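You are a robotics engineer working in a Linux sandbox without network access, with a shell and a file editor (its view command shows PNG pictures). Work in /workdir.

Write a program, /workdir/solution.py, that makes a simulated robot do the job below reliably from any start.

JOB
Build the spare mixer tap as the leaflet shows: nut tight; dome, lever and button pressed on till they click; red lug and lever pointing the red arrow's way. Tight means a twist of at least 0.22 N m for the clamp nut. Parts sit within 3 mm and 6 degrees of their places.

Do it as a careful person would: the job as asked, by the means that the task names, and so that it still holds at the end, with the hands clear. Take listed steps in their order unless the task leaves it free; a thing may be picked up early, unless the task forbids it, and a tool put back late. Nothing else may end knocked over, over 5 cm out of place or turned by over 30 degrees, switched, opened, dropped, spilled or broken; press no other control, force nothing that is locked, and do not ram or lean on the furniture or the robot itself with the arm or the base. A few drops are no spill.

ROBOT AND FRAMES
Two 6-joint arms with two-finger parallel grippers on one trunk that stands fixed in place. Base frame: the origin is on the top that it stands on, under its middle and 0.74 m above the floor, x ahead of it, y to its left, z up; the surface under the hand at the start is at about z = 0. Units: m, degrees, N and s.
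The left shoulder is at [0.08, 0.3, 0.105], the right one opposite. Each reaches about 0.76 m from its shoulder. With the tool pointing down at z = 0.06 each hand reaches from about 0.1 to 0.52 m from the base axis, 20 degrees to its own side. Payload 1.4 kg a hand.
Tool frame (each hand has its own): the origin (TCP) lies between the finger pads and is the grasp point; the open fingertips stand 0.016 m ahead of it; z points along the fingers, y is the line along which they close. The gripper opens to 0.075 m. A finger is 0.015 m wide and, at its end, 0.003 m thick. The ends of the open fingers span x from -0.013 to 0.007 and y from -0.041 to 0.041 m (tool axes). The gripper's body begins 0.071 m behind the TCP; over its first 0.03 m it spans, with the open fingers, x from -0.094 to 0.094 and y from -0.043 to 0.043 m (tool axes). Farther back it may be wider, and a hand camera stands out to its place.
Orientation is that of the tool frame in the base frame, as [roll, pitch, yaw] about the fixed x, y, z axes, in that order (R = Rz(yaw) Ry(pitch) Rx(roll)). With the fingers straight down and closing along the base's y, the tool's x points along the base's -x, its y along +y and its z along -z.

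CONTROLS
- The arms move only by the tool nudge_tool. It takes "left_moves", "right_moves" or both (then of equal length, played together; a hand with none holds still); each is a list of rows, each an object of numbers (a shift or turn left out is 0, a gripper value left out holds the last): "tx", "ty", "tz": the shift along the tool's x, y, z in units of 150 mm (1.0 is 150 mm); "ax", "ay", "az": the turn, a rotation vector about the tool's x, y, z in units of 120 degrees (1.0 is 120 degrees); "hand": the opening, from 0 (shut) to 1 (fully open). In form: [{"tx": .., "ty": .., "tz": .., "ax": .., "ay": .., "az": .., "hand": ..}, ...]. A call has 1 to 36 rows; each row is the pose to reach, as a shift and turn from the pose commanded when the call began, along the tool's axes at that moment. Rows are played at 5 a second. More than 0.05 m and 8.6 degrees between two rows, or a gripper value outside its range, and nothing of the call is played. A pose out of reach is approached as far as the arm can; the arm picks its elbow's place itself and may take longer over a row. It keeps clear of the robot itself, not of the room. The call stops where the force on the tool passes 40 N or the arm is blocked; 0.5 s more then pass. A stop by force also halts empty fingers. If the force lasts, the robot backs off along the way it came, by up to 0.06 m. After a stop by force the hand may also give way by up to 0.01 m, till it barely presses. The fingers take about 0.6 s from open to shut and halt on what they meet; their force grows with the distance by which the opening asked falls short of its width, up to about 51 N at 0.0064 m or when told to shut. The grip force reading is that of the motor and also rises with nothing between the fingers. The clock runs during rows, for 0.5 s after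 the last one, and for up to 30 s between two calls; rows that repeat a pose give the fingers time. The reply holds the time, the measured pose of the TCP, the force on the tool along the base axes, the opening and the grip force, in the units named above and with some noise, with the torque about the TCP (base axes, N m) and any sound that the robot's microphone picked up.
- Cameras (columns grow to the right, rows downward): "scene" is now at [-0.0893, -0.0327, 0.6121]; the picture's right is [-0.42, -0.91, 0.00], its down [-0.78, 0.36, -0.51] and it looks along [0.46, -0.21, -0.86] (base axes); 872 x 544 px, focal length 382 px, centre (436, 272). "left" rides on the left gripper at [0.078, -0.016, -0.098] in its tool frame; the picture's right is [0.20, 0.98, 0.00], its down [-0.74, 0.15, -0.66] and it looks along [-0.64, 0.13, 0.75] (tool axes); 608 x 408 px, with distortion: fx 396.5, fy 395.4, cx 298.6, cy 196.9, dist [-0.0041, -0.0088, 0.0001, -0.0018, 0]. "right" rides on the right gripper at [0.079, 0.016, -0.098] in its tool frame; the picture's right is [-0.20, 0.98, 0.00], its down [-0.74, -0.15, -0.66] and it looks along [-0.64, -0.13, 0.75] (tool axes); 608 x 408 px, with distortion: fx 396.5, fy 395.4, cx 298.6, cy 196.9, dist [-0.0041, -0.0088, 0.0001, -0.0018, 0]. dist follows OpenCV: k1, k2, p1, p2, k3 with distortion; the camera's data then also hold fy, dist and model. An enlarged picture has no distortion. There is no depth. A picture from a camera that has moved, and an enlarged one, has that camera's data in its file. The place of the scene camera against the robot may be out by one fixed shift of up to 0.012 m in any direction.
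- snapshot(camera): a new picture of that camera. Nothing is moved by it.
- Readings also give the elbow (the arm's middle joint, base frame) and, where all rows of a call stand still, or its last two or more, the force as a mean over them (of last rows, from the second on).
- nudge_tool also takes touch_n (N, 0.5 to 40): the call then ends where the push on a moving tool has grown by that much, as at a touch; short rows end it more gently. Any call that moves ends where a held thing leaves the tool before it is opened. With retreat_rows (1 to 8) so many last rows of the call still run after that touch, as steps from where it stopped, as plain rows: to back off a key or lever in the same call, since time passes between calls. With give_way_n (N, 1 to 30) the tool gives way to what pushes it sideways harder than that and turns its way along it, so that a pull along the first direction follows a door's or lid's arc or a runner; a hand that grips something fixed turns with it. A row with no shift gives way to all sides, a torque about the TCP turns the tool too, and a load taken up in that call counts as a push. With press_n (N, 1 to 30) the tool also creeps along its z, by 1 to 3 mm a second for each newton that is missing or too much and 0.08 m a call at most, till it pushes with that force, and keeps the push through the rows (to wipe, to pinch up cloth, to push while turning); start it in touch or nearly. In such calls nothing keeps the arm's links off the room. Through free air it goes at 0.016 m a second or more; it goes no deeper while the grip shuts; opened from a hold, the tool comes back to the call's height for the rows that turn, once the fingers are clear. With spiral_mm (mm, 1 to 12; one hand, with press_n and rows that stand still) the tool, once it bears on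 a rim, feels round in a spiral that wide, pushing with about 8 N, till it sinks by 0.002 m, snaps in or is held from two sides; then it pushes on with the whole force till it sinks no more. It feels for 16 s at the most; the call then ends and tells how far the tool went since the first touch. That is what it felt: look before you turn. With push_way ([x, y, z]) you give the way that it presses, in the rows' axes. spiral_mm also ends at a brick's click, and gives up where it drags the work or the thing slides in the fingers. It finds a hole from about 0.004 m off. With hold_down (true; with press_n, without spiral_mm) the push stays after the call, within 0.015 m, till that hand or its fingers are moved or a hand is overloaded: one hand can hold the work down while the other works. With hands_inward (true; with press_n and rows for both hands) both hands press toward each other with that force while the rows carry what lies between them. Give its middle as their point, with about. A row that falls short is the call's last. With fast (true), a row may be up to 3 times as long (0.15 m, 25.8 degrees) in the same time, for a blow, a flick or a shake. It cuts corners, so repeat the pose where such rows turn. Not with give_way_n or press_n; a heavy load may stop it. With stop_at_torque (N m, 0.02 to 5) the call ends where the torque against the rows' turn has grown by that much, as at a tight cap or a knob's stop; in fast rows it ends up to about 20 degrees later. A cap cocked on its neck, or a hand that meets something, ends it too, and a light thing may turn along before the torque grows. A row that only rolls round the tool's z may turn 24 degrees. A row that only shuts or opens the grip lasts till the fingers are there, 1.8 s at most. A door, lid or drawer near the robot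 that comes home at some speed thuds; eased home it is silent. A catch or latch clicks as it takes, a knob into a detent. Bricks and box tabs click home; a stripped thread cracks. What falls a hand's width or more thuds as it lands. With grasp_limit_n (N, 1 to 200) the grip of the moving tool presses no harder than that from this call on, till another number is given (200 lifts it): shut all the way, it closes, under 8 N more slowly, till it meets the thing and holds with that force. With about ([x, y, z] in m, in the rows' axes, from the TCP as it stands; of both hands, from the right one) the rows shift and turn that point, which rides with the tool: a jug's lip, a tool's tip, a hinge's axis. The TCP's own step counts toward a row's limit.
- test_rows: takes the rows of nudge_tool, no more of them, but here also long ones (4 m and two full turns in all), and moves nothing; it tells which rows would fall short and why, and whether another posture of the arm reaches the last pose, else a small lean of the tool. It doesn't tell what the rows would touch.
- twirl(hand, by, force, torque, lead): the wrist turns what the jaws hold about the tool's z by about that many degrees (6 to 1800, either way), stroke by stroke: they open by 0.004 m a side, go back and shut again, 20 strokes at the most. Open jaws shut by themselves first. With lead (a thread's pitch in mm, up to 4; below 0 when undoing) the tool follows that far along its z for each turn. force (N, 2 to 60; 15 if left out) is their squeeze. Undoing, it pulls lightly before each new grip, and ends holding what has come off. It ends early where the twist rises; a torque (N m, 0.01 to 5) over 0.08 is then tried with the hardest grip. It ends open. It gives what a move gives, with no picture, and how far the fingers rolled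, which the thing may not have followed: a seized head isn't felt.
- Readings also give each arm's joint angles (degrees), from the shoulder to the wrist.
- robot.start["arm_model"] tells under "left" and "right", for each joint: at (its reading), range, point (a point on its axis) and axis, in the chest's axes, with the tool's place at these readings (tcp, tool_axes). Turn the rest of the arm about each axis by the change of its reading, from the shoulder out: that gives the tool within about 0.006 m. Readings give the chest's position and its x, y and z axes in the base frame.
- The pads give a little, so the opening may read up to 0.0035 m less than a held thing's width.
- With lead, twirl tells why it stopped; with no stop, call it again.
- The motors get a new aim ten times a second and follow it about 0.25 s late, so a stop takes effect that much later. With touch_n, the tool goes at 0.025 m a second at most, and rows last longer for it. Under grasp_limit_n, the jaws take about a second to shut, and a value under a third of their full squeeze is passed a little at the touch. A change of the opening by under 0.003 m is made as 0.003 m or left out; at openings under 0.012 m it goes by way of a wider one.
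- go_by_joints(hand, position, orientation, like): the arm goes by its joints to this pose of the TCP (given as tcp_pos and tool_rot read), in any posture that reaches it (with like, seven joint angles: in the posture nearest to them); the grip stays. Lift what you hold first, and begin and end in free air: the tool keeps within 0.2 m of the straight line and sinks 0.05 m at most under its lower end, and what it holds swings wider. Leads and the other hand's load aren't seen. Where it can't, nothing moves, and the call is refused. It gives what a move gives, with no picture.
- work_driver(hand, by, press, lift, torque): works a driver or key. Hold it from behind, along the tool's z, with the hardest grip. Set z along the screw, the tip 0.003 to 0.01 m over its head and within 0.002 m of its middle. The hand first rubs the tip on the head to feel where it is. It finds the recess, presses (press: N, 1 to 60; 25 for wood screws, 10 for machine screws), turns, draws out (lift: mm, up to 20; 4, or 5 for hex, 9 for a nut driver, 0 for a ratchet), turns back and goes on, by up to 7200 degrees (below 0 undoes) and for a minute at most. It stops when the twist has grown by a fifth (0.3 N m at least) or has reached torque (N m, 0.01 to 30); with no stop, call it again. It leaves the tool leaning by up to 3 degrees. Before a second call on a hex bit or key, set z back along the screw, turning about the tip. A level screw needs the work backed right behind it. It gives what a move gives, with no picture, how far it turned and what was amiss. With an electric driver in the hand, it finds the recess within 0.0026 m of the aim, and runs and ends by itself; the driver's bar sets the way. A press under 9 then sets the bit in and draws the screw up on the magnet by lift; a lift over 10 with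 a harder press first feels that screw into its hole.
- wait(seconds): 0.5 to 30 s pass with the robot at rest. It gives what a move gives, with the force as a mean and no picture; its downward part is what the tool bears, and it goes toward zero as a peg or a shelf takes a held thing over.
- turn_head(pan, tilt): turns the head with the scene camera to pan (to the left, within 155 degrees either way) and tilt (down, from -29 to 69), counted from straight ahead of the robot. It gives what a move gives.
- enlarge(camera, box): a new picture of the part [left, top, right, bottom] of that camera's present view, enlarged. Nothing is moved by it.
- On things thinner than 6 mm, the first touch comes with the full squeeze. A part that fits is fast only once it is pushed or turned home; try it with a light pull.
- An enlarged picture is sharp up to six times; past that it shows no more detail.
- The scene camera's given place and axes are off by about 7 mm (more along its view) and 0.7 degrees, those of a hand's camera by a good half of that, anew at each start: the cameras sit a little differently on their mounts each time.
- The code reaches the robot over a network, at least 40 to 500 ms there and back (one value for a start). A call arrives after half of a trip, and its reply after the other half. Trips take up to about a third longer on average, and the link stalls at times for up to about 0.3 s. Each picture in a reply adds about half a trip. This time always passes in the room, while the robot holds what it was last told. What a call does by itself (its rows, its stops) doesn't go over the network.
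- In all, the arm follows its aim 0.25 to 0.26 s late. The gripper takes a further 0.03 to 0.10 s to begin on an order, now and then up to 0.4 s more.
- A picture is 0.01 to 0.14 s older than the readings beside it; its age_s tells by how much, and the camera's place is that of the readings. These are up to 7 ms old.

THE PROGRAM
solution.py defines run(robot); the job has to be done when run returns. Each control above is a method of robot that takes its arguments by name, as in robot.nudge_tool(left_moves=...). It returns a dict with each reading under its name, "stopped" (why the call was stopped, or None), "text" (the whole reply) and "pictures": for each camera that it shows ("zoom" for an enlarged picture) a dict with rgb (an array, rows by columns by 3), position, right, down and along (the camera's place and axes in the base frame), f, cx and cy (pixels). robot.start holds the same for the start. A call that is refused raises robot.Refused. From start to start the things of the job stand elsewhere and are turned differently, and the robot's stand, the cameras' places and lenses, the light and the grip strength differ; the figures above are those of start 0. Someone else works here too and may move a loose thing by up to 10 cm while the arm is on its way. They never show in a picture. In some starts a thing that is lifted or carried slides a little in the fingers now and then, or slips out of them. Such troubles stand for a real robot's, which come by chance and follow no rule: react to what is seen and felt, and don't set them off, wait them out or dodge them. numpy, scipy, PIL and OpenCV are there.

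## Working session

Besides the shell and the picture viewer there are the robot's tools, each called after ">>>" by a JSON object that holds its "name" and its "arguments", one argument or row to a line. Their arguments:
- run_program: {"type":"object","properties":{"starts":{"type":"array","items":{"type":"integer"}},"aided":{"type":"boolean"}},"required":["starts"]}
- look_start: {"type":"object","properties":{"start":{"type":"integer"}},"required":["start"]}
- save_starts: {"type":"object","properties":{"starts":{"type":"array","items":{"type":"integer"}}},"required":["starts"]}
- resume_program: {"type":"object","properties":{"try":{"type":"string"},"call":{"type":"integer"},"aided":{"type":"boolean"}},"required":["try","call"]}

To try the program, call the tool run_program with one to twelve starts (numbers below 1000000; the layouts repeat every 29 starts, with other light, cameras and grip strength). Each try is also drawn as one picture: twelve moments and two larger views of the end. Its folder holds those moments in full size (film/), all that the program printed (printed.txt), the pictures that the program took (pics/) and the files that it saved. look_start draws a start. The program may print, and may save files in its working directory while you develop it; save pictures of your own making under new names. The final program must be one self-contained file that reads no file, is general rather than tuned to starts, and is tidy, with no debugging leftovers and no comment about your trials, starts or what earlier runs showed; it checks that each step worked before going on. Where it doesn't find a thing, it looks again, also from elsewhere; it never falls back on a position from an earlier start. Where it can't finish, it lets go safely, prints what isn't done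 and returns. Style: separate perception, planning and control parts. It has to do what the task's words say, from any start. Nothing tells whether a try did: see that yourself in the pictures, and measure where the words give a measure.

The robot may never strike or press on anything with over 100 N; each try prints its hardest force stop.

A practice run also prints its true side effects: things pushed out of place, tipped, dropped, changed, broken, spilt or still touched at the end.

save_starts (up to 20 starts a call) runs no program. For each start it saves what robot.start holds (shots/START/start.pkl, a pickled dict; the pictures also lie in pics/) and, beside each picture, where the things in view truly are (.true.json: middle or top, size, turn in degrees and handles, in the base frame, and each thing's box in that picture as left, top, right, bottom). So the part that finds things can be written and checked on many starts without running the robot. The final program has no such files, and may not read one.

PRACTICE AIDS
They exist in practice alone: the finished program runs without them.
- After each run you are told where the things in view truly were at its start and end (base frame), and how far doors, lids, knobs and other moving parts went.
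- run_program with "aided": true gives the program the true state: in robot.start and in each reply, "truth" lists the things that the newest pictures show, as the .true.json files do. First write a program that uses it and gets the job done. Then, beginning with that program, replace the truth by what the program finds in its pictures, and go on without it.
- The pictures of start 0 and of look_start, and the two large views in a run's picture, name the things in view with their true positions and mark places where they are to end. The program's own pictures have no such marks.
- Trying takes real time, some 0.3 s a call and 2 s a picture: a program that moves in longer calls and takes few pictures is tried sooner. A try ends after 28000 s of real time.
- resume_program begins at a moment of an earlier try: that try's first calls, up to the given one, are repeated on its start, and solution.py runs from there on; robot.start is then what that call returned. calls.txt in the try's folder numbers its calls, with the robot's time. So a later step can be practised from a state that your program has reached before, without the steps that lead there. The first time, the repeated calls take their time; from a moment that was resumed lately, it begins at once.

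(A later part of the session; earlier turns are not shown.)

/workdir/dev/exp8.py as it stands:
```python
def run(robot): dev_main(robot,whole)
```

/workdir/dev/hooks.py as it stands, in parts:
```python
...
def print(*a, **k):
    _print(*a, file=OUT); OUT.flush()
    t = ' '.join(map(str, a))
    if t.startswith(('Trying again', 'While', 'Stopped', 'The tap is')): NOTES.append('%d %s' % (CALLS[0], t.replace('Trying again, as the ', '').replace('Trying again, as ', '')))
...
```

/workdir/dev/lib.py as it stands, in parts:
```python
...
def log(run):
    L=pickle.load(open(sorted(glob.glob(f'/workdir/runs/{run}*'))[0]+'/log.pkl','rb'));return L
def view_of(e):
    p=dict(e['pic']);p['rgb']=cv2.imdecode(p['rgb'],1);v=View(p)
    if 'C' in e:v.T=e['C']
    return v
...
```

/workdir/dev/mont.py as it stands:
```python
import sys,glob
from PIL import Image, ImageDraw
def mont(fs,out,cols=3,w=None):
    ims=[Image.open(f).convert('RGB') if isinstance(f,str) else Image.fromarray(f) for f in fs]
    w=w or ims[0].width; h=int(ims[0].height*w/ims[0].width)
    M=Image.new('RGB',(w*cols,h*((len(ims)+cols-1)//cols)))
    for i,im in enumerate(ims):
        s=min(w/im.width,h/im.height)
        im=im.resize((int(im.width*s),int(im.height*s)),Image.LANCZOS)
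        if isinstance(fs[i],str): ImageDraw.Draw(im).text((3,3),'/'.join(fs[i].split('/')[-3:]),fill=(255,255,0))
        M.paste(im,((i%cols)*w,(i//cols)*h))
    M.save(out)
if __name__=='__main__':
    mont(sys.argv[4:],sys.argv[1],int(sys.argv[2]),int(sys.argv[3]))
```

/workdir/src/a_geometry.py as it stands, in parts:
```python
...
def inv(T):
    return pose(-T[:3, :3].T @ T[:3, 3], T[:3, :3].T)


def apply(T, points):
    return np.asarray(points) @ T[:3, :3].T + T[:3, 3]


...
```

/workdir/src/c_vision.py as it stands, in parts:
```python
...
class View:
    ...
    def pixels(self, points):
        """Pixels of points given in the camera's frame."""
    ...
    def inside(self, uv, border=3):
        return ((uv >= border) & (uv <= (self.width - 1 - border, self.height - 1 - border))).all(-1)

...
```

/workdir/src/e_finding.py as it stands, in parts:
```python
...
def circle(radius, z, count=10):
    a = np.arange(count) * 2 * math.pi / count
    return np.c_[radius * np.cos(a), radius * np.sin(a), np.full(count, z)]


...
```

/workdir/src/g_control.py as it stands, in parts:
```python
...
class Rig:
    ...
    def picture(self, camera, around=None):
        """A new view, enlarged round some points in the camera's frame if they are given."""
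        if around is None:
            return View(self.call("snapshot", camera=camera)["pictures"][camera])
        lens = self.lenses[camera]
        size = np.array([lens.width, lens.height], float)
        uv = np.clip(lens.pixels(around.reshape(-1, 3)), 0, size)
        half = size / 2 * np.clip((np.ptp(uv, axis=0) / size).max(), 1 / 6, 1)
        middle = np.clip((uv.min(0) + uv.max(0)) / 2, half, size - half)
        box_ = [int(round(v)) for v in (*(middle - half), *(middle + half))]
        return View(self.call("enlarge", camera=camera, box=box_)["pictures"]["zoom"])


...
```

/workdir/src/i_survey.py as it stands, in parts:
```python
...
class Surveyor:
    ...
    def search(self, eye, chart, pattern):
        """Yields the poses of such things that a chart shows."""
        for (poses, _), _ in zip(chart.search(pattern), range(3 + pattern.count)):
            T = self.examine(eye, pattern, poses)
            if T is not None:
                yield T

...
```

View /tmp/m.png

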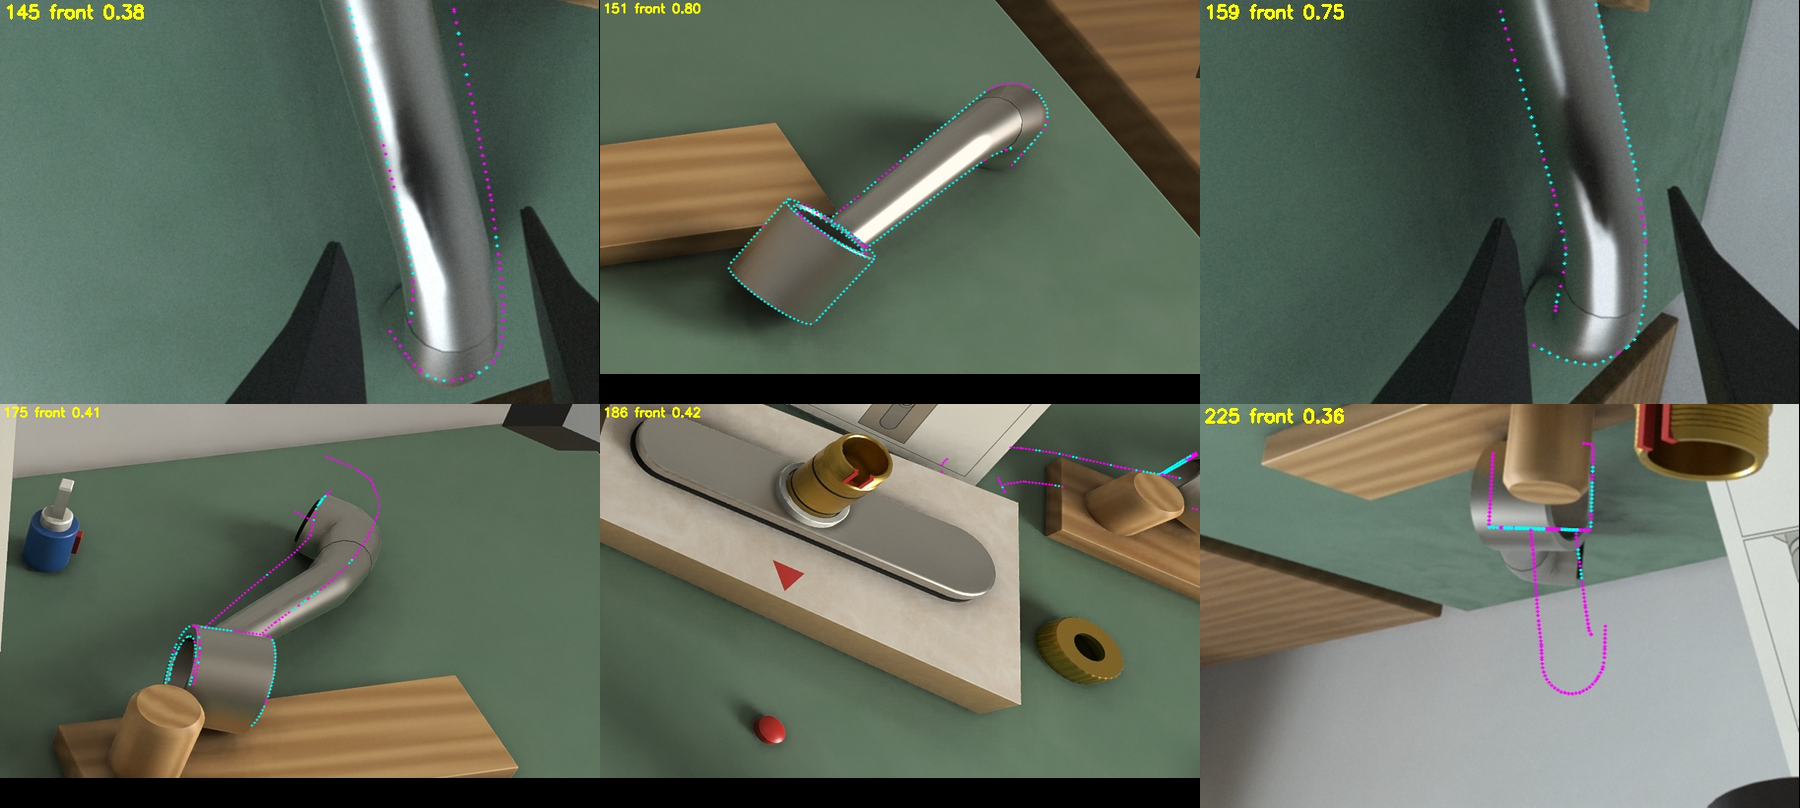

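```bash
cd /workdir/dev; grep -n "front spout\|== .*spout" ../runs/020_start42/out.txt | head -5 | cut -c1-160; grep -n "front \(bearing\|lever\)\|survey" ../runs/020_start55/out.txt | head -24 | cut -c1-110; cat why4.py; python - <<'E'
from lib import *
ims=[]
for run,ns in (('020_start42',None),('020_start55',0),('020_start29',0)):
    L=log(run);P=[e for e in L if 'pic' in e and e.get('side')=='scene']
    if ns is None:
        import re
        n=int(re.search(r'\[(\d+) \d+s\] front spout 0\.[5-9]',open(f'/workdir/runs/{run}/out.txt').read())[1]);ims.append(view_of([e for e in L if e['n']==n][0]).rgb)
    ims.append(view_of(P[0]).rgb)
mont(ims,'/tmp/m.png',2,872)
E
```

```text
6:[10 10s] front spout stand 0.75 299 [491.85 -34.86  -0.79] -69 0 [ 9.08  4.16 -0.79 -0.23 -0.23 -1.75]
10:[14 10s] front spout 0.93 326 [ 613.67 -110.76   23.29] 161 32 [-12.91   1.46  10.99   0.91  -2.78  -3.1 ]
133:== [125 190s] spout [ 618.72 -111.3    18.37] left inf 0 None
137:[129 190s] front spout 0.91 323 [ 613.48 -110.72   23.32] 162 32 [ 13.64  -6.05   5.32  -2.85 -15.08  -3.22]
139:== [129 190s] spout [ 619.09 -111.32   17.87] left inf 0 None
14:[18 10s] front lever 0.25 90 [ 245.4  -375.57   -5.29] 140 0 [-0.24  6.08 -5.29  0.09  0.02  5.28]
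15:[19 10s] front lever 0.21 78 [  22.37 -210.55   -3.28] -97 0 [ 0.91  0.35 -3.28 -0.09 -0.02  7.55]
16:[20 10s] front lever 0.14 51 [ 226.49 -371.09    6.68] -26 0 [-0.89 -1.57  6.68  0.14 -0.06  4.41]
17:[21 10s] front lever 0.14 54 [-65.58  34.39   0.72] -74 0 [ 3.88  2.29  0.72 -0.22  0.1   1.45]
19:[23 10s] front bearing ring 0.79 329 [93.2  -3.83 12.41] -0 0 [-2.8   0.17 12.41 -0.13  0.11 -0.  ]
20:[24 10s] front bearing ring 0.86 352 [ 178.14 -208.91   12.07] -0 0 [-4.86  5.09 12.07 -0.06  0.28 -0.  ]
22:[28 23s] front lever 0.21 77 [  22.67 -211.74   -6.71] -97 1 [ 1.21  2.16 -6.71  0.14 -0.54  8.  ]
24:[32 26s] front lever 0.14 24 [  62.07 -199.06    1.25] -71 0 [-3.47 -6.17  1.25  0.05  0.01  4.42]
25:[33 26s] front lever 0.22 81 [ 23.65 262.93   0.78] -94 1 [ 8.65 -4.03  0.78  0.   -0.77 -3.98]
26:[34 26s] front lever 0.21 29 [  62.42 -208.22    0.89] 133 0 [-3.23 -0.58  0.89  0.11 -0.08 -1.61]
27:== survey [36 29s] lack ['lever'] 466
59:[72 91s] front lever 0.19 22 [131.15 367.75   3.58] 40 0 [-1.21  2.4   3.58  0.06  0.05 -5.28]
60:[73 91s] front lever 0.18 42 [101.33 363.71  -3.51] 28 0 [-0.05  2.19 -3.51  0.04 -0.12 -1.99]
71:[94 152s] front lever 0.14 28 [ 267.55 -173.92    4.42] -105 0 [ 3.09 -2.02  4.42 -0.08  0.11 -0.25]
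72:[95 152s] front lever 0.15 36 [ 266.78 -179.4     6.12] 83 1 [ 5.78  5.56  6.12  0.89  0.18 -6.65]
78:[104 176s] front lever 0.00 0 [ 527.54 -213.89    0.  ] -75 0 [0. 0. 0. 0. 0. 0.]
79:[105 176s] front lever 0.00 0 [ 551.51 -286.     -4.7 ] 105 0 [ 5.05  3.11 -4.7   0.02 -0.01  0.24]
80:[106 176s] front lever 0.00 0 [ 519.   -156.04    0.  ] -90 0 [0. 0. 0. 0. 0. 0.]
81:[107 176s] front lever 0.00 0 [ 528.46 -235.11    0.  ] 105 0 [0. 0. 0. 0. 0. 0.]
83:[110 180s] front lever 0.18 57 [ 82.49 -14.72  -2.1 ] 71 0 [ 4.95 -1.61 -2.1  -0.11  0.35 -3.72]
89:[121 201s] front lever 0.20 75 [  21.25 -210.04    0.25] -96 1 [-3.21 -2.14  0.25 -0.07 -0.9   8.97]
90:[122 201s] front lever 0.14 54 [-65.42  35.24  -3.59] -74 0 [ 4.04  3.13 -3.59 -0.14 -0.06  1.41]
91:[123 201s] front lever 0.16 62 [  27.09 -207.16   -1.71] 8 0 [ 3.2  -1.7  -1.71  0.21  0.12 -6.71]
92:[124 201s] front lever 0.15 54 [-68.75  44.23   1.84] 1 0 [ 4.21  3.23  1.84  0.21 -0.13  0.55]
from lib import *
from plan1 import hl
steps=leaflet_steps()
def world(room,W):
    room.things=[Thing(SHAPES[a],T,f) for a,T,f in W['things']];room.board=room.all(BOARD,True)[0]
def explain(room,th,step):
    print(th.shape.name,th.T[:3,3]*1e3,yaw_of(th.T)/DEG,tilt_of(th.T)/DEG,'near',[(t.shape.name,(t.middle()*1e3).round(),round(yaw_of(t.T)/DEG)) for t in room.things if t is not th and norm(t.middle()-th.middle())<.2])
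    for side in room.arms:
        sp=room.space(side,[th]);g=step.grasps;c=taking_costs(sp,th.T,room.lift(th),g,slice(None))
        at=th.T@g.T;q=sp.arm.joints(at);m=sp.arm.margin(q);ok=m>0;fc=family_costs(sp,step,room.board.T)
        print(' ',side,'take',c.min(),np.isfinite(c).sum(),'fit',fc.min(),np.isfinite(fc).sum(),'reach',ok.sum())
        if ok.any():
            G=sp.gaps(q[ok],opened(g.width[ok]));q2=sp.arm.joints((at@shift(z=-BACK_OFF))[ok]);m2=sp.arm.margin(q2);G2=sp.gaps(np.nan_to_num(q2),opened(g.width[ok]));m3=sp.arm.margin(sp.arm.joints(raised(at[ok],room.lift(th))))
            k=np.argsort(-np.minimum(G.min(1),G2.min(1)))[:5]
            for j in k:print('     ',np.flatnonzero(ok)[j],hl(at[ok][j]),'m %.1f %.1f %.1f'%(m[ok][j]/DEG,m2[j]/DEG,m3[j]/DEG),'gap %.1f ball %d, %.1f ball %d'%(G[j].min()*1e3,G[j].argmin(),G2[j].min()*1e3,G2[j].argmin()),(q[ok][j]/DEG).round(),c[ok][j])
def at_call(run,n):
    L=log(run);room,st=room_of(run+'/state_*gasket*');world(room,[e for e in L if e['n']<=n and 'world' in e][-1]['world']);return room,L
if __name__=='__main__':
    room,st=room_of('020_start42/state_*spout*');explain(room,room.all(SPOUT)[0],steps[3])
    room,L=at_call('020_start29',359);print([t.shape.name for t in room.things])
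    if room.all(SPOUT):explain(room,room.all(SPOUT)[0],steps[3])
```

View /tmp/m.png

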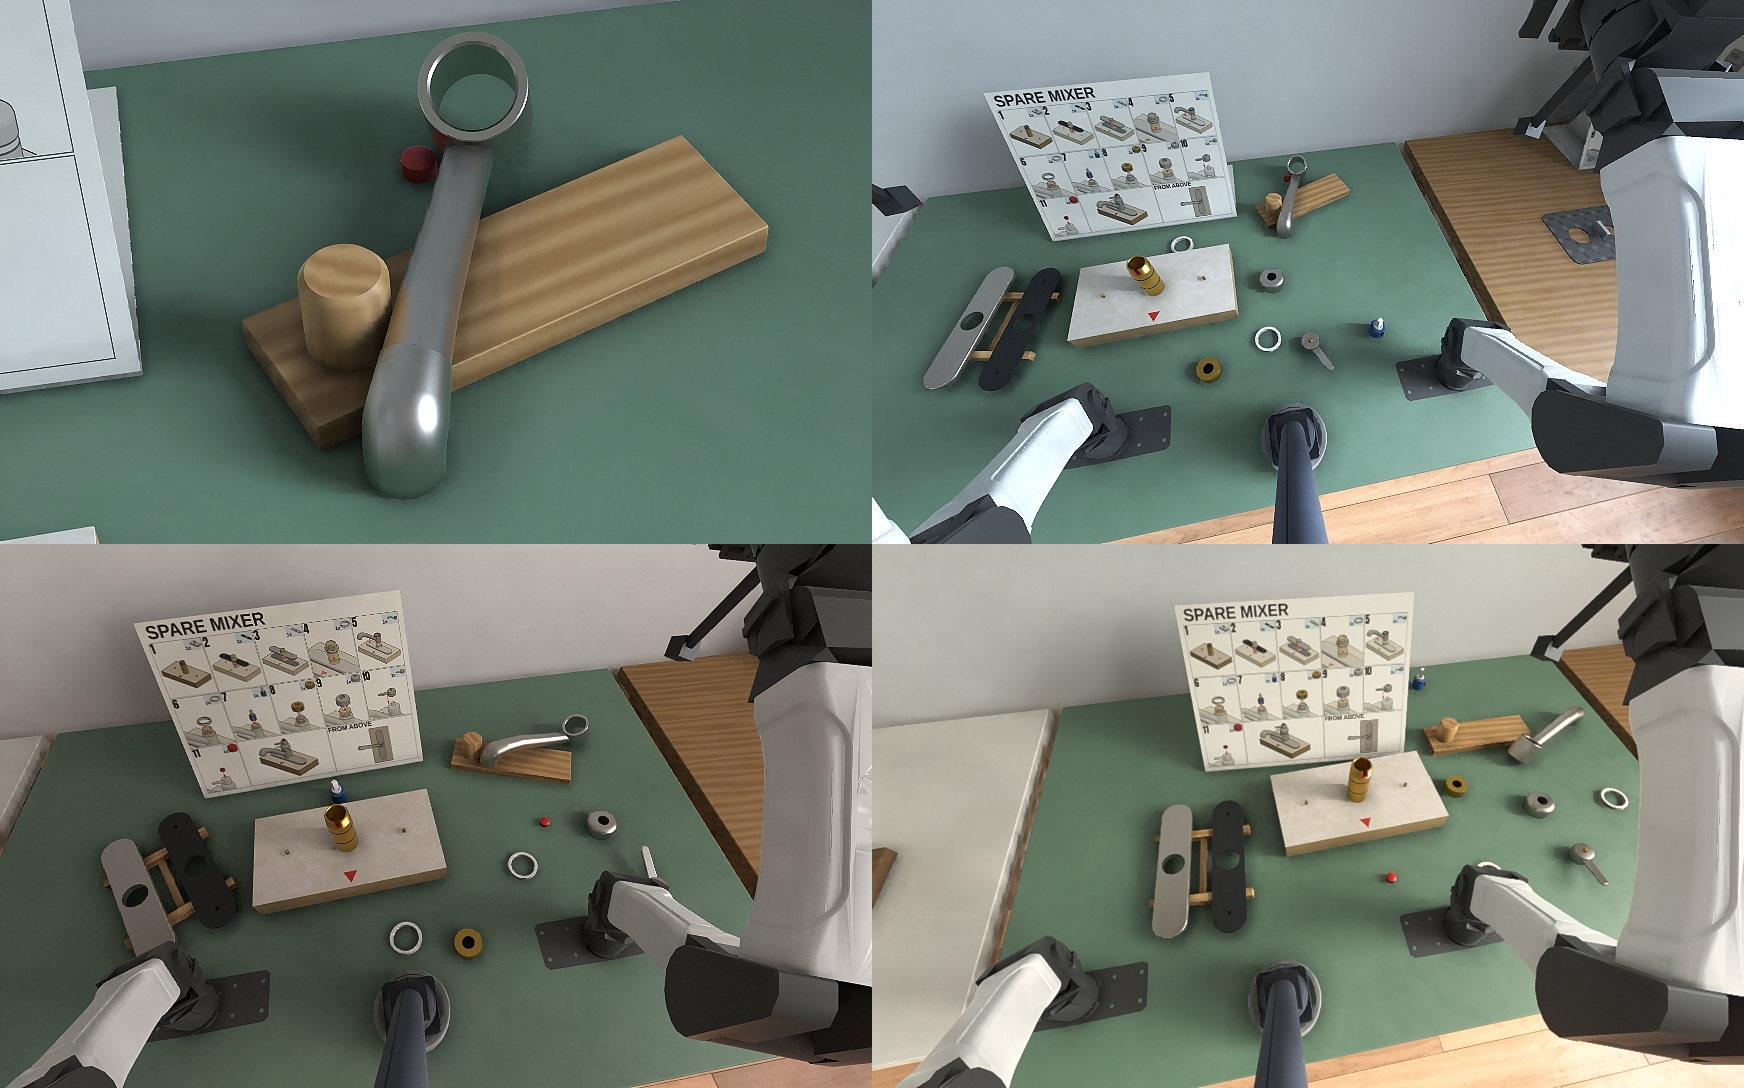

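```bash
cd /workdir/dev; python - <<'E'
from lib import *
ims=[]
for run,p,lo in (('020_start55',(.14,-.408,.01),66),('020_start29',(.134,-.377,.004),58)):
    L=log(run)
    for e in L:
        if 'pic' in e and e.get('side') in('left','right') and e['name']=='snapshot' and e['n']>lo:
            v=view_of(e);c=apply(inv(v.T),np.array(p));uv=v.pixels(c)
            print(run[-2:],e['n'],e['side'],(v.T[:3,3]*1e3).round(),(apply(v.T,(0,0,.3))*1e3).round(),uv.round() if v.inside(uv) and c[2]>0 else '')
            if v.inside(uv) and c[2]>0:
                im=v.rgb.copy();cv2.circle(im,tuple(uv.astype(int)),30,(255,0,0),1);cv2.putText(im,run[-2:]+' %d'%e['n'],(4,20),0,.7,(255,255,0),2);ims.append(im)
mont(ims[:12],'/tmp/m.png',4,450)
E
```

```text
55 67 right [ 316. -220.  121.] [280.  76.  91.] 
55 71 left [280. 451. 155.] [ 23. 526.  19.] 
55 78 right [ 162. -461.  217.] [ -66. -449.   22.] 
55 82 left [162. 407. 228.] [-50. 485.  30.] 
55 85 left [ 92. 557. 205.] [356. 461.  99.] 
55 87 left [215.   9. 147.] [ 153. -263.   34.] [312. 226.]
55 90 right [ 201. -180.  225.] [ 255. -400.   27.] [144. 174.]
55 93 left [342. 385. 181.] [472. 153.  43.] 
55 98 right [ 257. -307.  247.] [ 492. -327.   61.] 
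55 101 left [154. 189. 263.] [263. -39. 102.] [116. 251.]
55 103 left [446. 148. 170.] [321. -95.  46.] [292. 268.]
55 109 left [295. 306. 186.] [323.  33.  66.] [161. 238.]
55 112 left [-28. 457. 171.] [237. 481.  32.] 
55 137 left [227. 331. 184.] [ 57. 540.  52.] 
55 141 right [ 222. -434.  177.] [ -34. -486.   30.] 
55 145 left [126. 544. 219.] [-103.  496.   31.] 
55 149 right [ 230. -255.  152.] [ 160. -516.   21.] [214.  97.]
55 152 right [ 354. -289.  191.] [450. -25.  87.] 
55 154 right [   9. -354.  228.] [  48. -549.    3.] [513.  39.]
55 157 left [ 285. -107.  122.] [ 203. -394.   91.] [214. 123.]
55 160 right [303. -74. 223.] [339. 200. 106.] 
55 163 left [193. 317. 244.] [346. 475.  39.] 
55 165 left [155. 528. 201.] [379. 381.  66.] 
55 168 right [ 208. -173.  193.] [ 231. -431.   42.] [170. 153.]
55 173 left [319. -29. 198.] [ 362. -303.   86.] [ 57. 171.]
55 178 right [  60. -333.  221.] [ -68. -512.   16.] 
55 183 right [152.  40. 219.] [189. 301.  75.] 
55 544 left [273. 351. 155.] [ 46. 503.  30.] 
55 547 right [ 357. -331.  160.] [297. -46.  90.] 
55 550 right [ 166. -520.  196.] [ -80. -484.   28.] 
55 556 left [124. 543. 195.] [-117.  464.   35.] 
55 559 left [189. -40. 206.] [  88. -312.  127.] [393. 117.]
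55 562 right [ 248. -212.  147.] [ 179. -482.   36.] [199. 137.]
55 564 right [ 273. -444.  147.] [   7. -506.   21.] [126.  40.]
55 566 right [ 252. -324.  172.] [ 118. -542.   15.] [185.  61.]
55 569 left [279. 603. 124.] [509. 412.  94.] 
55 572 right [ -59. -269.  252.] [ 12. -25.  92.] 
55 579 right [ 232. -407.  230.] [  49. -525.   25.] 
55 582 left [-31. 443. 198.] [ 64. 681.  42.] 
55 585 right [  90. -340.  206.] [ 113. -536.  -20.] [383.  49.]
55 587 right [ 366. -213.  141.] [ 270. -486.   62.] [ 85. 136.]
55 610 left [258. 346. 158.] [ 41. 511.  32.] 
55 613 right [ 358. -332.  161.] [297. -46.  91.] 
55 616 right [ 173. -548.  164.] [ -85. -482.   26.] 
55 621 left [116. 367. 187.] [-69. 535.  21.] 
55 624 left [135. -22. 210.] [  96. -293.   88.] [354. 173.]
55 626 left [200. -17. 126.] [ 109. -297.   68.] [364. 165.]
55 629 left [246. 401. 149.] [537. 402.  77.] 
55 631 left [ 32. 276. 226.] [-10.  31.  60.] [407. 328.]
55 638 left [136. 447. 207.] [-80. 487.   4.] 
55 642 right [ -32. -418.  193.] [ 186. -484.   -3.] [395. 142.]
55 647 left [  9. 298. 228.] [-19.  42.  75.] [404. 302.]
55 653 left [-12. 310. 210.] [-15.  39.  83.] [383. 266.]
55 658 left [-82. 259. 189.] [-37. -12.  69.] [349. 268.]
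55 666 right [  63. -277.  224.] [ 20. -23.  71.] 
29 59 right [  76. -209.  194.] [ 359. -149.  113.] 
29 62 right [ 289. -400.  209.] [ 148. -621.   63.] 
29 64 right [ 235. -424.  254.] [  76. -613.   84.] 
29 193 right [ -96. -509.  148.] [ 124. -689.   52.] 
29 197 right [ 281. -316.  154.] [  81. -507.   39.] [158.  51.]
29 199 right [  88. -310.  230.] [  25. -549.   59.] 
29 201 right [ 211. -287.  201.] [ 462. -387.   71.] 
29 203 right [  33. -435.  237.] [  99. -613.    5.] 
29 205 right [ 287. -524.  202.] [ 462. -320.   69.] 
29 209 right [ 479. -512.  118.] [ 695. -310.   67.] 
29 216 right [ 342. -473.  245.] [ 507. -280.   85.] 
29 219 right [ 285. -265.  158.] [ 132. -486.   25.] [186. 102.]
29 222 left [ 52.  83. 257.] [ 212. -100.   82.] [ 94. 202.]
29 229 right [238.  21. 113.] [143. 304.  79.] 
29 232 left [223. 216. 263.] [434.  41. 144.] 
29 235 right [ 246. -246.  219.] [ 170. -417.  -15.] [226. 186.]
29 243 left [246. 329. 190.] [ 72. 491.   7.] 
29 267 right [ -18. -397.  163.] [ 163. -618.   71.] 
29 274 right [ 282. -329.  194.] [ 237. -601.   74.] 
29 276 right [ 229. -339.  172.] [ 130. -601.   63.] 
29 278 right [  -8. -405.  141.] [ 210. -599.   72.] 
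29 280 right [ 244. -275.  205.] [ 200. -552.   98.] 
29 282 right [ 318. -347.  182.] [ 166. -573.   57.] 
29 284 right [ -63. -586.  199.] [ 180. -702.   66.] 
29 286 right [ 278. -391.  251.] [ 507. -281.   90.] 
29 290 right [ 462. -650.  158.] [ 651. -429.   85.] 
29 292 right [ 309. -471.  204.] [ 494. -286.   57.] 
29 296 right [ 173. -424.  210.] [ -48. -461.   11.] 
29 300 left [269. 301. 159.] [ 94. 490.   5.] 
29 303 left [263. 285. 248.] [484. 116. 134.] 
29 305 left [174. -45. 192.] [ 232. -326.  104.] [167. 118.]
29 333 right [ 344. -642.  161.] [ 542. -446.   49.] 
29 337 right [ 103. -398.  273.] [  29. -630.   98.] 
29 339 right [ 261. -421.  183.] [   3. -500.   52.] 
29 346 right [ 212. -309.  149.] [ 199. -601.   82.] 
29 348 right [  69. -365.  268.] [ 227. -554.   97.] 
29 351 right [ 123. -249.  268.] [ 359. -195.   91.] 
29 355 right [ 428. -559.  127.] [ 623. -335.   83.] 
```

View /tmp/m.png

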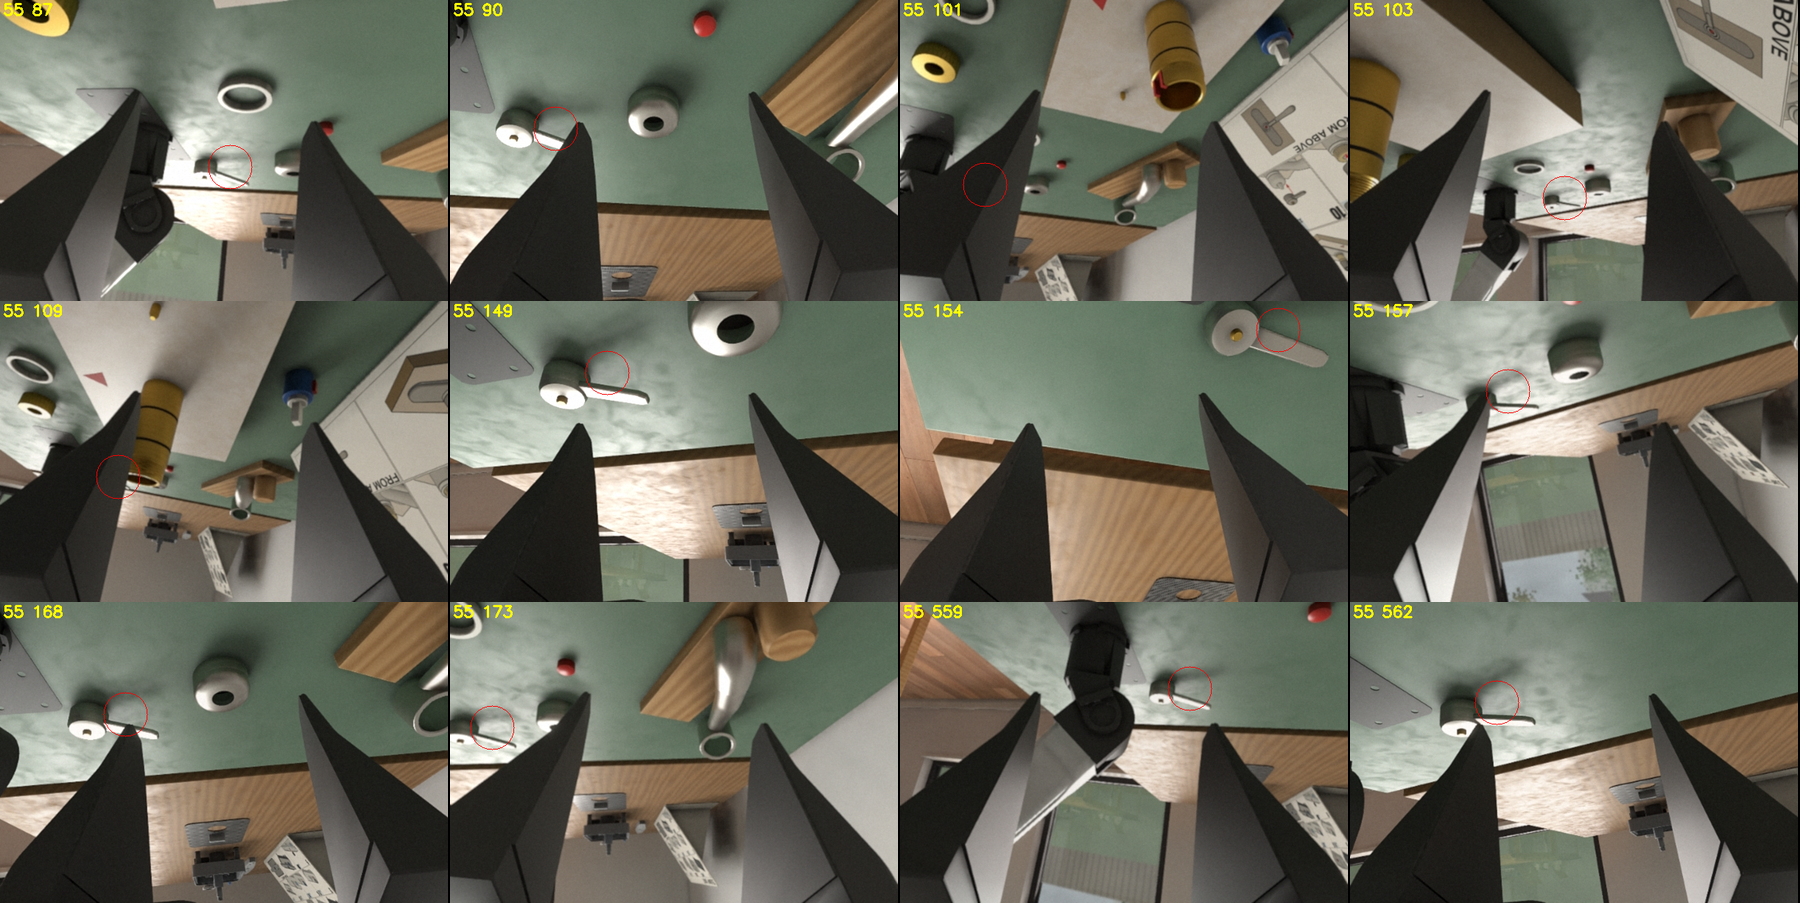

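```bash
cd /workdir; ls; wc -l src/*.py dev/hooks.py dev/lib.py dev/exp8.py; ls runs | tail -30
```

```text
build.py
dev
pics
runs
shots
solution.py
src
start0
   197 src/a_geometry.py
   176 src/b_shapes.py
   184 src/c_vision.py
   181 src/d_kinematics.py
   265 src/e_finding.py
   150 src/e_locating.py
   635 src/f_planning.py
   229 src/g_control.py
   360 src/h_skills.py
   189 src/i_survey.py
   190 src/j_job.py
   178 dev/hooks.py
   141 dev/lib.py
     1 dev/exp8.py
  3076 total
013_start28
014_start28
015_start28
016_start28
017_start0
017_start1
017_start10
017_start11
017_start2
017_start3
017_start4
017_start5
017_start6
017_start7
017_start8
017_start9
018_start1
018_start3
020_start29
020_start33
020_start35
020_start37
020_start39
020_start40
020_start41
020_start42
020_start45
020_start48
020_start51
020_start55
```

```bash
cd /workdir; cat src/i_survey.py
```

```text
# ======================================================================================
# PERCEPTION: keeping the room up to date
# ======================================================================================

AHEAD = (-10, 57)
LOOKS = (AHEAD, (-48, 55), (30, 55))
FIXTURES = (LEAFLET, STAND, REST)


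class Surveyor:
    """Finds the things on the mat and measures those on the tap, while the arms are parked."""

    def __init__(self, worker):
        self.worker, self.room, self.head = worker, worker.room, worker.head
        self.mat_points, self.unseen, self.forgotten = np.zeros((0, 2)), None, []

    def face_board(self):
        if self.head.angles != AHEAD:
            self.head.turn(*AHEAD)

    def lacking(self):
        """The patterns of the things whose places are not known."""
        return [pattern for pattern in PATTERNS if sum(t.shape is pattern.shape for t in self.room.things) < pattern.count]

    def lacks_parts(self):
        return any(pattern.shape not in FIXTURES for pattern in self.lacking())

    def lying(self):
        """The things that are neither fitted nor held."""
        return [thing for thing in self.room.things
                if not thing.fitted and all(thing is not hand.load for hand in self.worker.hands.values())]

    def forget(self, thing):
        self.room.things.remove(thing)
        self.forgotten.append(thing)

    def chart(self, view):
        """Sorts a view into paints, leaving out the robot and what lies beyond the mat."""
        chart, hands = Chart(view), self.worker.hands.values()
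        if self.room.board is None or self.head.angles not in self.head.errors:
            self.mat_points = np.vstack([self.mat_points, chart.mat_points()])
            if len(self.mat_points) < 8:
                raise Missing("the mat does not show")
            self.room.set_mat(mat_borders(self.mat_points))
        chart.hide_robot(ROBOT_SOLIDS + [solid for hand in hands for solid in self.room.arm_solids(hand.side, hand.q())])
        chart.hide_beyond(self.room.mat)
        for hand in hands:
            chart.hide(fingers_at(hand.opening()), hand.tool())
            if hand.load is not None:
                chart.hide(hand.load.shape.mesh, hand.part())
        return chart

    def examine(self, eye, pattern, poses):
        """Looks closely at a place where a thing may lie; gives its pose if it does."""
        shape, room = pattern.shape, self.room
        view = eye.picture(np.vstack([apply(T, shape.skin) + 0.015 * way for T in poses for way in CORNERS]))
        back = inv(view.T)
        supports = [stand.solids()[0] for stand in room.all(STAND)] if shape is SPOUT else \
            [solid for rest in room.all(REST) for solid in rest.solids()]
        others = [thing for thing in room.things if thing is not room.board or shape is not BOARD]
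        T, fit = identify(view, pattern, poses, [(thing.shape.mesh, back @ thing.T) for thing in others], supports)
        return T if fit.support > pattern.least and fit.count > 40 else None

    def search(self, eye, chart, pattern):
        """Yields the poses of such things that a chart shows."""
        for (poses, _), _ in zip(chart.search(pattern), range(3 + pattern.count)):
            T = self.examine(eye, pattern, poses)
            if T is not None:
                yield T

    def find_board(self):
        """Finds the board for the first time; that sight of it levels the base frame."""
        for angles in LOOKS:
            for T in self.search(self.head, self.chart(self.head.turn(*angles)), BOARD_PATTERN):
                self.room.board = Thing(BOARD, T, fitted=True)
                self.room.things.append(self.room.board)
                return self.look(angles)
        raise Missing("the board was not found")

    def check_board(self):
        """Makes sure that the board stands where it stood, or finds where it has been pushed."""
        view, known = self.look(AHEAD), self.room.board.T
        T = self.examine(self.head, BOARD_PATTERN, [known])
        if T is None:
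            rough, _ = locate(view, self.room.tap_mesh(), known, [0.1, 0.1, 0.002, 0.01, 0.01, 0.2], [], 0.12,
                              np.arange(-4, 5) * 0.08)
            T = self.examine(self.head, BOARD_PATTERN, [rough])
        if T is None:
            raise Missing("the board is not where it was")
        T = min((T, T @ turn_z(math.pi)), key=lambda T: norm(offset(known, T)[3:]))
        if norm(offset(known, T) * (1, 1, 1, 0, 0, 0.1)) > 0.002:
            self.room.move_board(T)

    def look(self, angles):
        """The whole view at this pan and tilt, where the camera's error is measured on the board once."""
        view = self.head.turn(*angles)
        if angles not in self.head.errors:
            self.chart(view)
            close = self.head.picture(apply(self.room.board.T, BOARD.skin))
            seen, fit = sight_board(close, self.room.board, [], False)
            error = inv(close.told) @ (self.room.board.T @ inv(seen) if fit.support > 0.5 else close.T)
            self.head.errors[angles] = error
            view.T = self.head.camera()
        return view

    def in_view(self, chart, thing):
        points = apply(thing.T, thing.shape.skin)
        shown = chart.shows(points)
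        for other in self.room.things:
            if other is not thing:
                shown &= ~other.shape.mesh.hides(apply(inv(other.T), chart.view.T[:3, 3]), apply(inv(other.T), points))
        return shown.mean() > 0.7

    def take_in(self, eye, view, doubted=None):
        """Forgets what is no longer where a view should show it, and adds what it shows of the lacking things."""
        chart = self.chart(view)
        for thing in self.lying():
            if eye is self.head and not self.room.on_tap(thing.T) and self.in_view(chart, thing) \
                    and (thing.shape is doubted or chart.match(PATTERN_OF[thing.shape], thing.T) < 0.58):
                self.forget(thing)
        for thing in self.room.things:
            if thing.shape not in (STAND, REST):
                chart.hide(thing.shape.mesh, thing.T)
        for pattern in self.lacking():
            for T in self.search(eye, chart, pattern):
                self.room.things.append(Thing(pattern.shape, T))
                if pattern.shape not in (STAND, REST):
                    chart.hide(pattern.shape.mesh, T)
                if pattern not in self.lacking():
                    break
        around = np.array([(0, 0, 0), (1, 0, 0), (-1, 0, 0), (0, 1, 0), (0, -1, 0)]) * 0.012
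        self.unseen = self.unseen[~np.all([chart.shows(self.unseen + way) for way in around], axis=0)]

    def survey(self, step=None):
        """Brings the room up to date with the scene camera; the parts for this step are found anew."""
        if self.room.board is None:
            self.find_board()
        else:
            self.check_board()
        for thing in self.lying():
            if thing.lost or (step and self.room.on_tap(thing.T) and not self.inspect(thing, step)):
                self.forget(thing)
        self.unseen = self.room.mat_cells()
        for angles in LOOKS:
            self.take_in(self.head, self.look(angles), step.shape if step and angles == AHEAD else None)
            if not self.lacking():
                break
        self.face_board()
        for old in [thing for thing in self.forgotten if step and thing.shape is step.shape][-1:]:
            thing = Thing(old.shape, old.T)
            if PATTERN_OF[old.shape] in self.lacking() and self.inspect(thing, step, 0.6):
                self.room.things.append(thing)

    def search_by_hand(self):
        """Looks with the hands' cameras where the scene camera cannot, first near the last known places."""
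        for seed in range(14):
            cells = self.unseen[distance(self.room.solids(), self.unseen) > 0.008]
            if not self.lacks_parts() or not len(cells):
                break
            weights = sum((20 * (np.linalg.norm(cells[:, :2] - old.middle()[:2], axis=1) < 0.13)
                           for old in self.forgotten[-2:]), np.ones(len(cells)))
            gain, q, hand = max(((*next_search_view(self.room.space(hand.side), cells, weights, seed), hand)
                                 for hand in self.worker.hands.values() if hand.load is None), key=lambda plan: plan[0])
            if gain == 0:
                break
            self.worker.park(but=hand)
            self.worker.travel(hand, q, FULL_OPENING)
            self.take_in(hand, hand.picture())
        self.worker.park()

    def inspect(self, thing, step, least=0.4):
        """Measures a part on the tap and puts its pose right; tells whether it is there at all."""
        board, shape = self.room.board.T, step.shape
        self.face_board()
        yaw = yaw_of(inv(board) @ thing.T)
        yaw = step.yaws[np.abs(wrap(step.yaws - yaw)).argmin()] if step.keyed else yaw
        rises = np.arange(-THREAD_RUN * (shape is NUT), min(step.entry - step.home, 0.03) + 0.002, 0.004)
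        homes = [shift(z=step.home + rise) @ turn_z(yaw) for rise in rises]
        if shape is SPOUT:
            homes += [homes[0] @ turn_z(aside * DEG) for aside in (-12, -9, -6, -3, 3, 6, 9, 12)]
        view = self.head.picture(np.vstack([apply(board @ T, shape.skin) + 0.012 * way
                                            for T in homes for way in CORNERS]))
        swing = {SPOUT: 0.15, CARTRIDGE: 0.06, LEVER: 0.06, GASKET: 0.02, PLATE: 0.02}.get(shape, 1e-4)
        T, fit = locate_on_tap(view, board, self.room.tap_mesh([thing]), shape, homes, swing, [])
        if fit.support > least:
            thing.T = board @ T
        return fit.support > least
```

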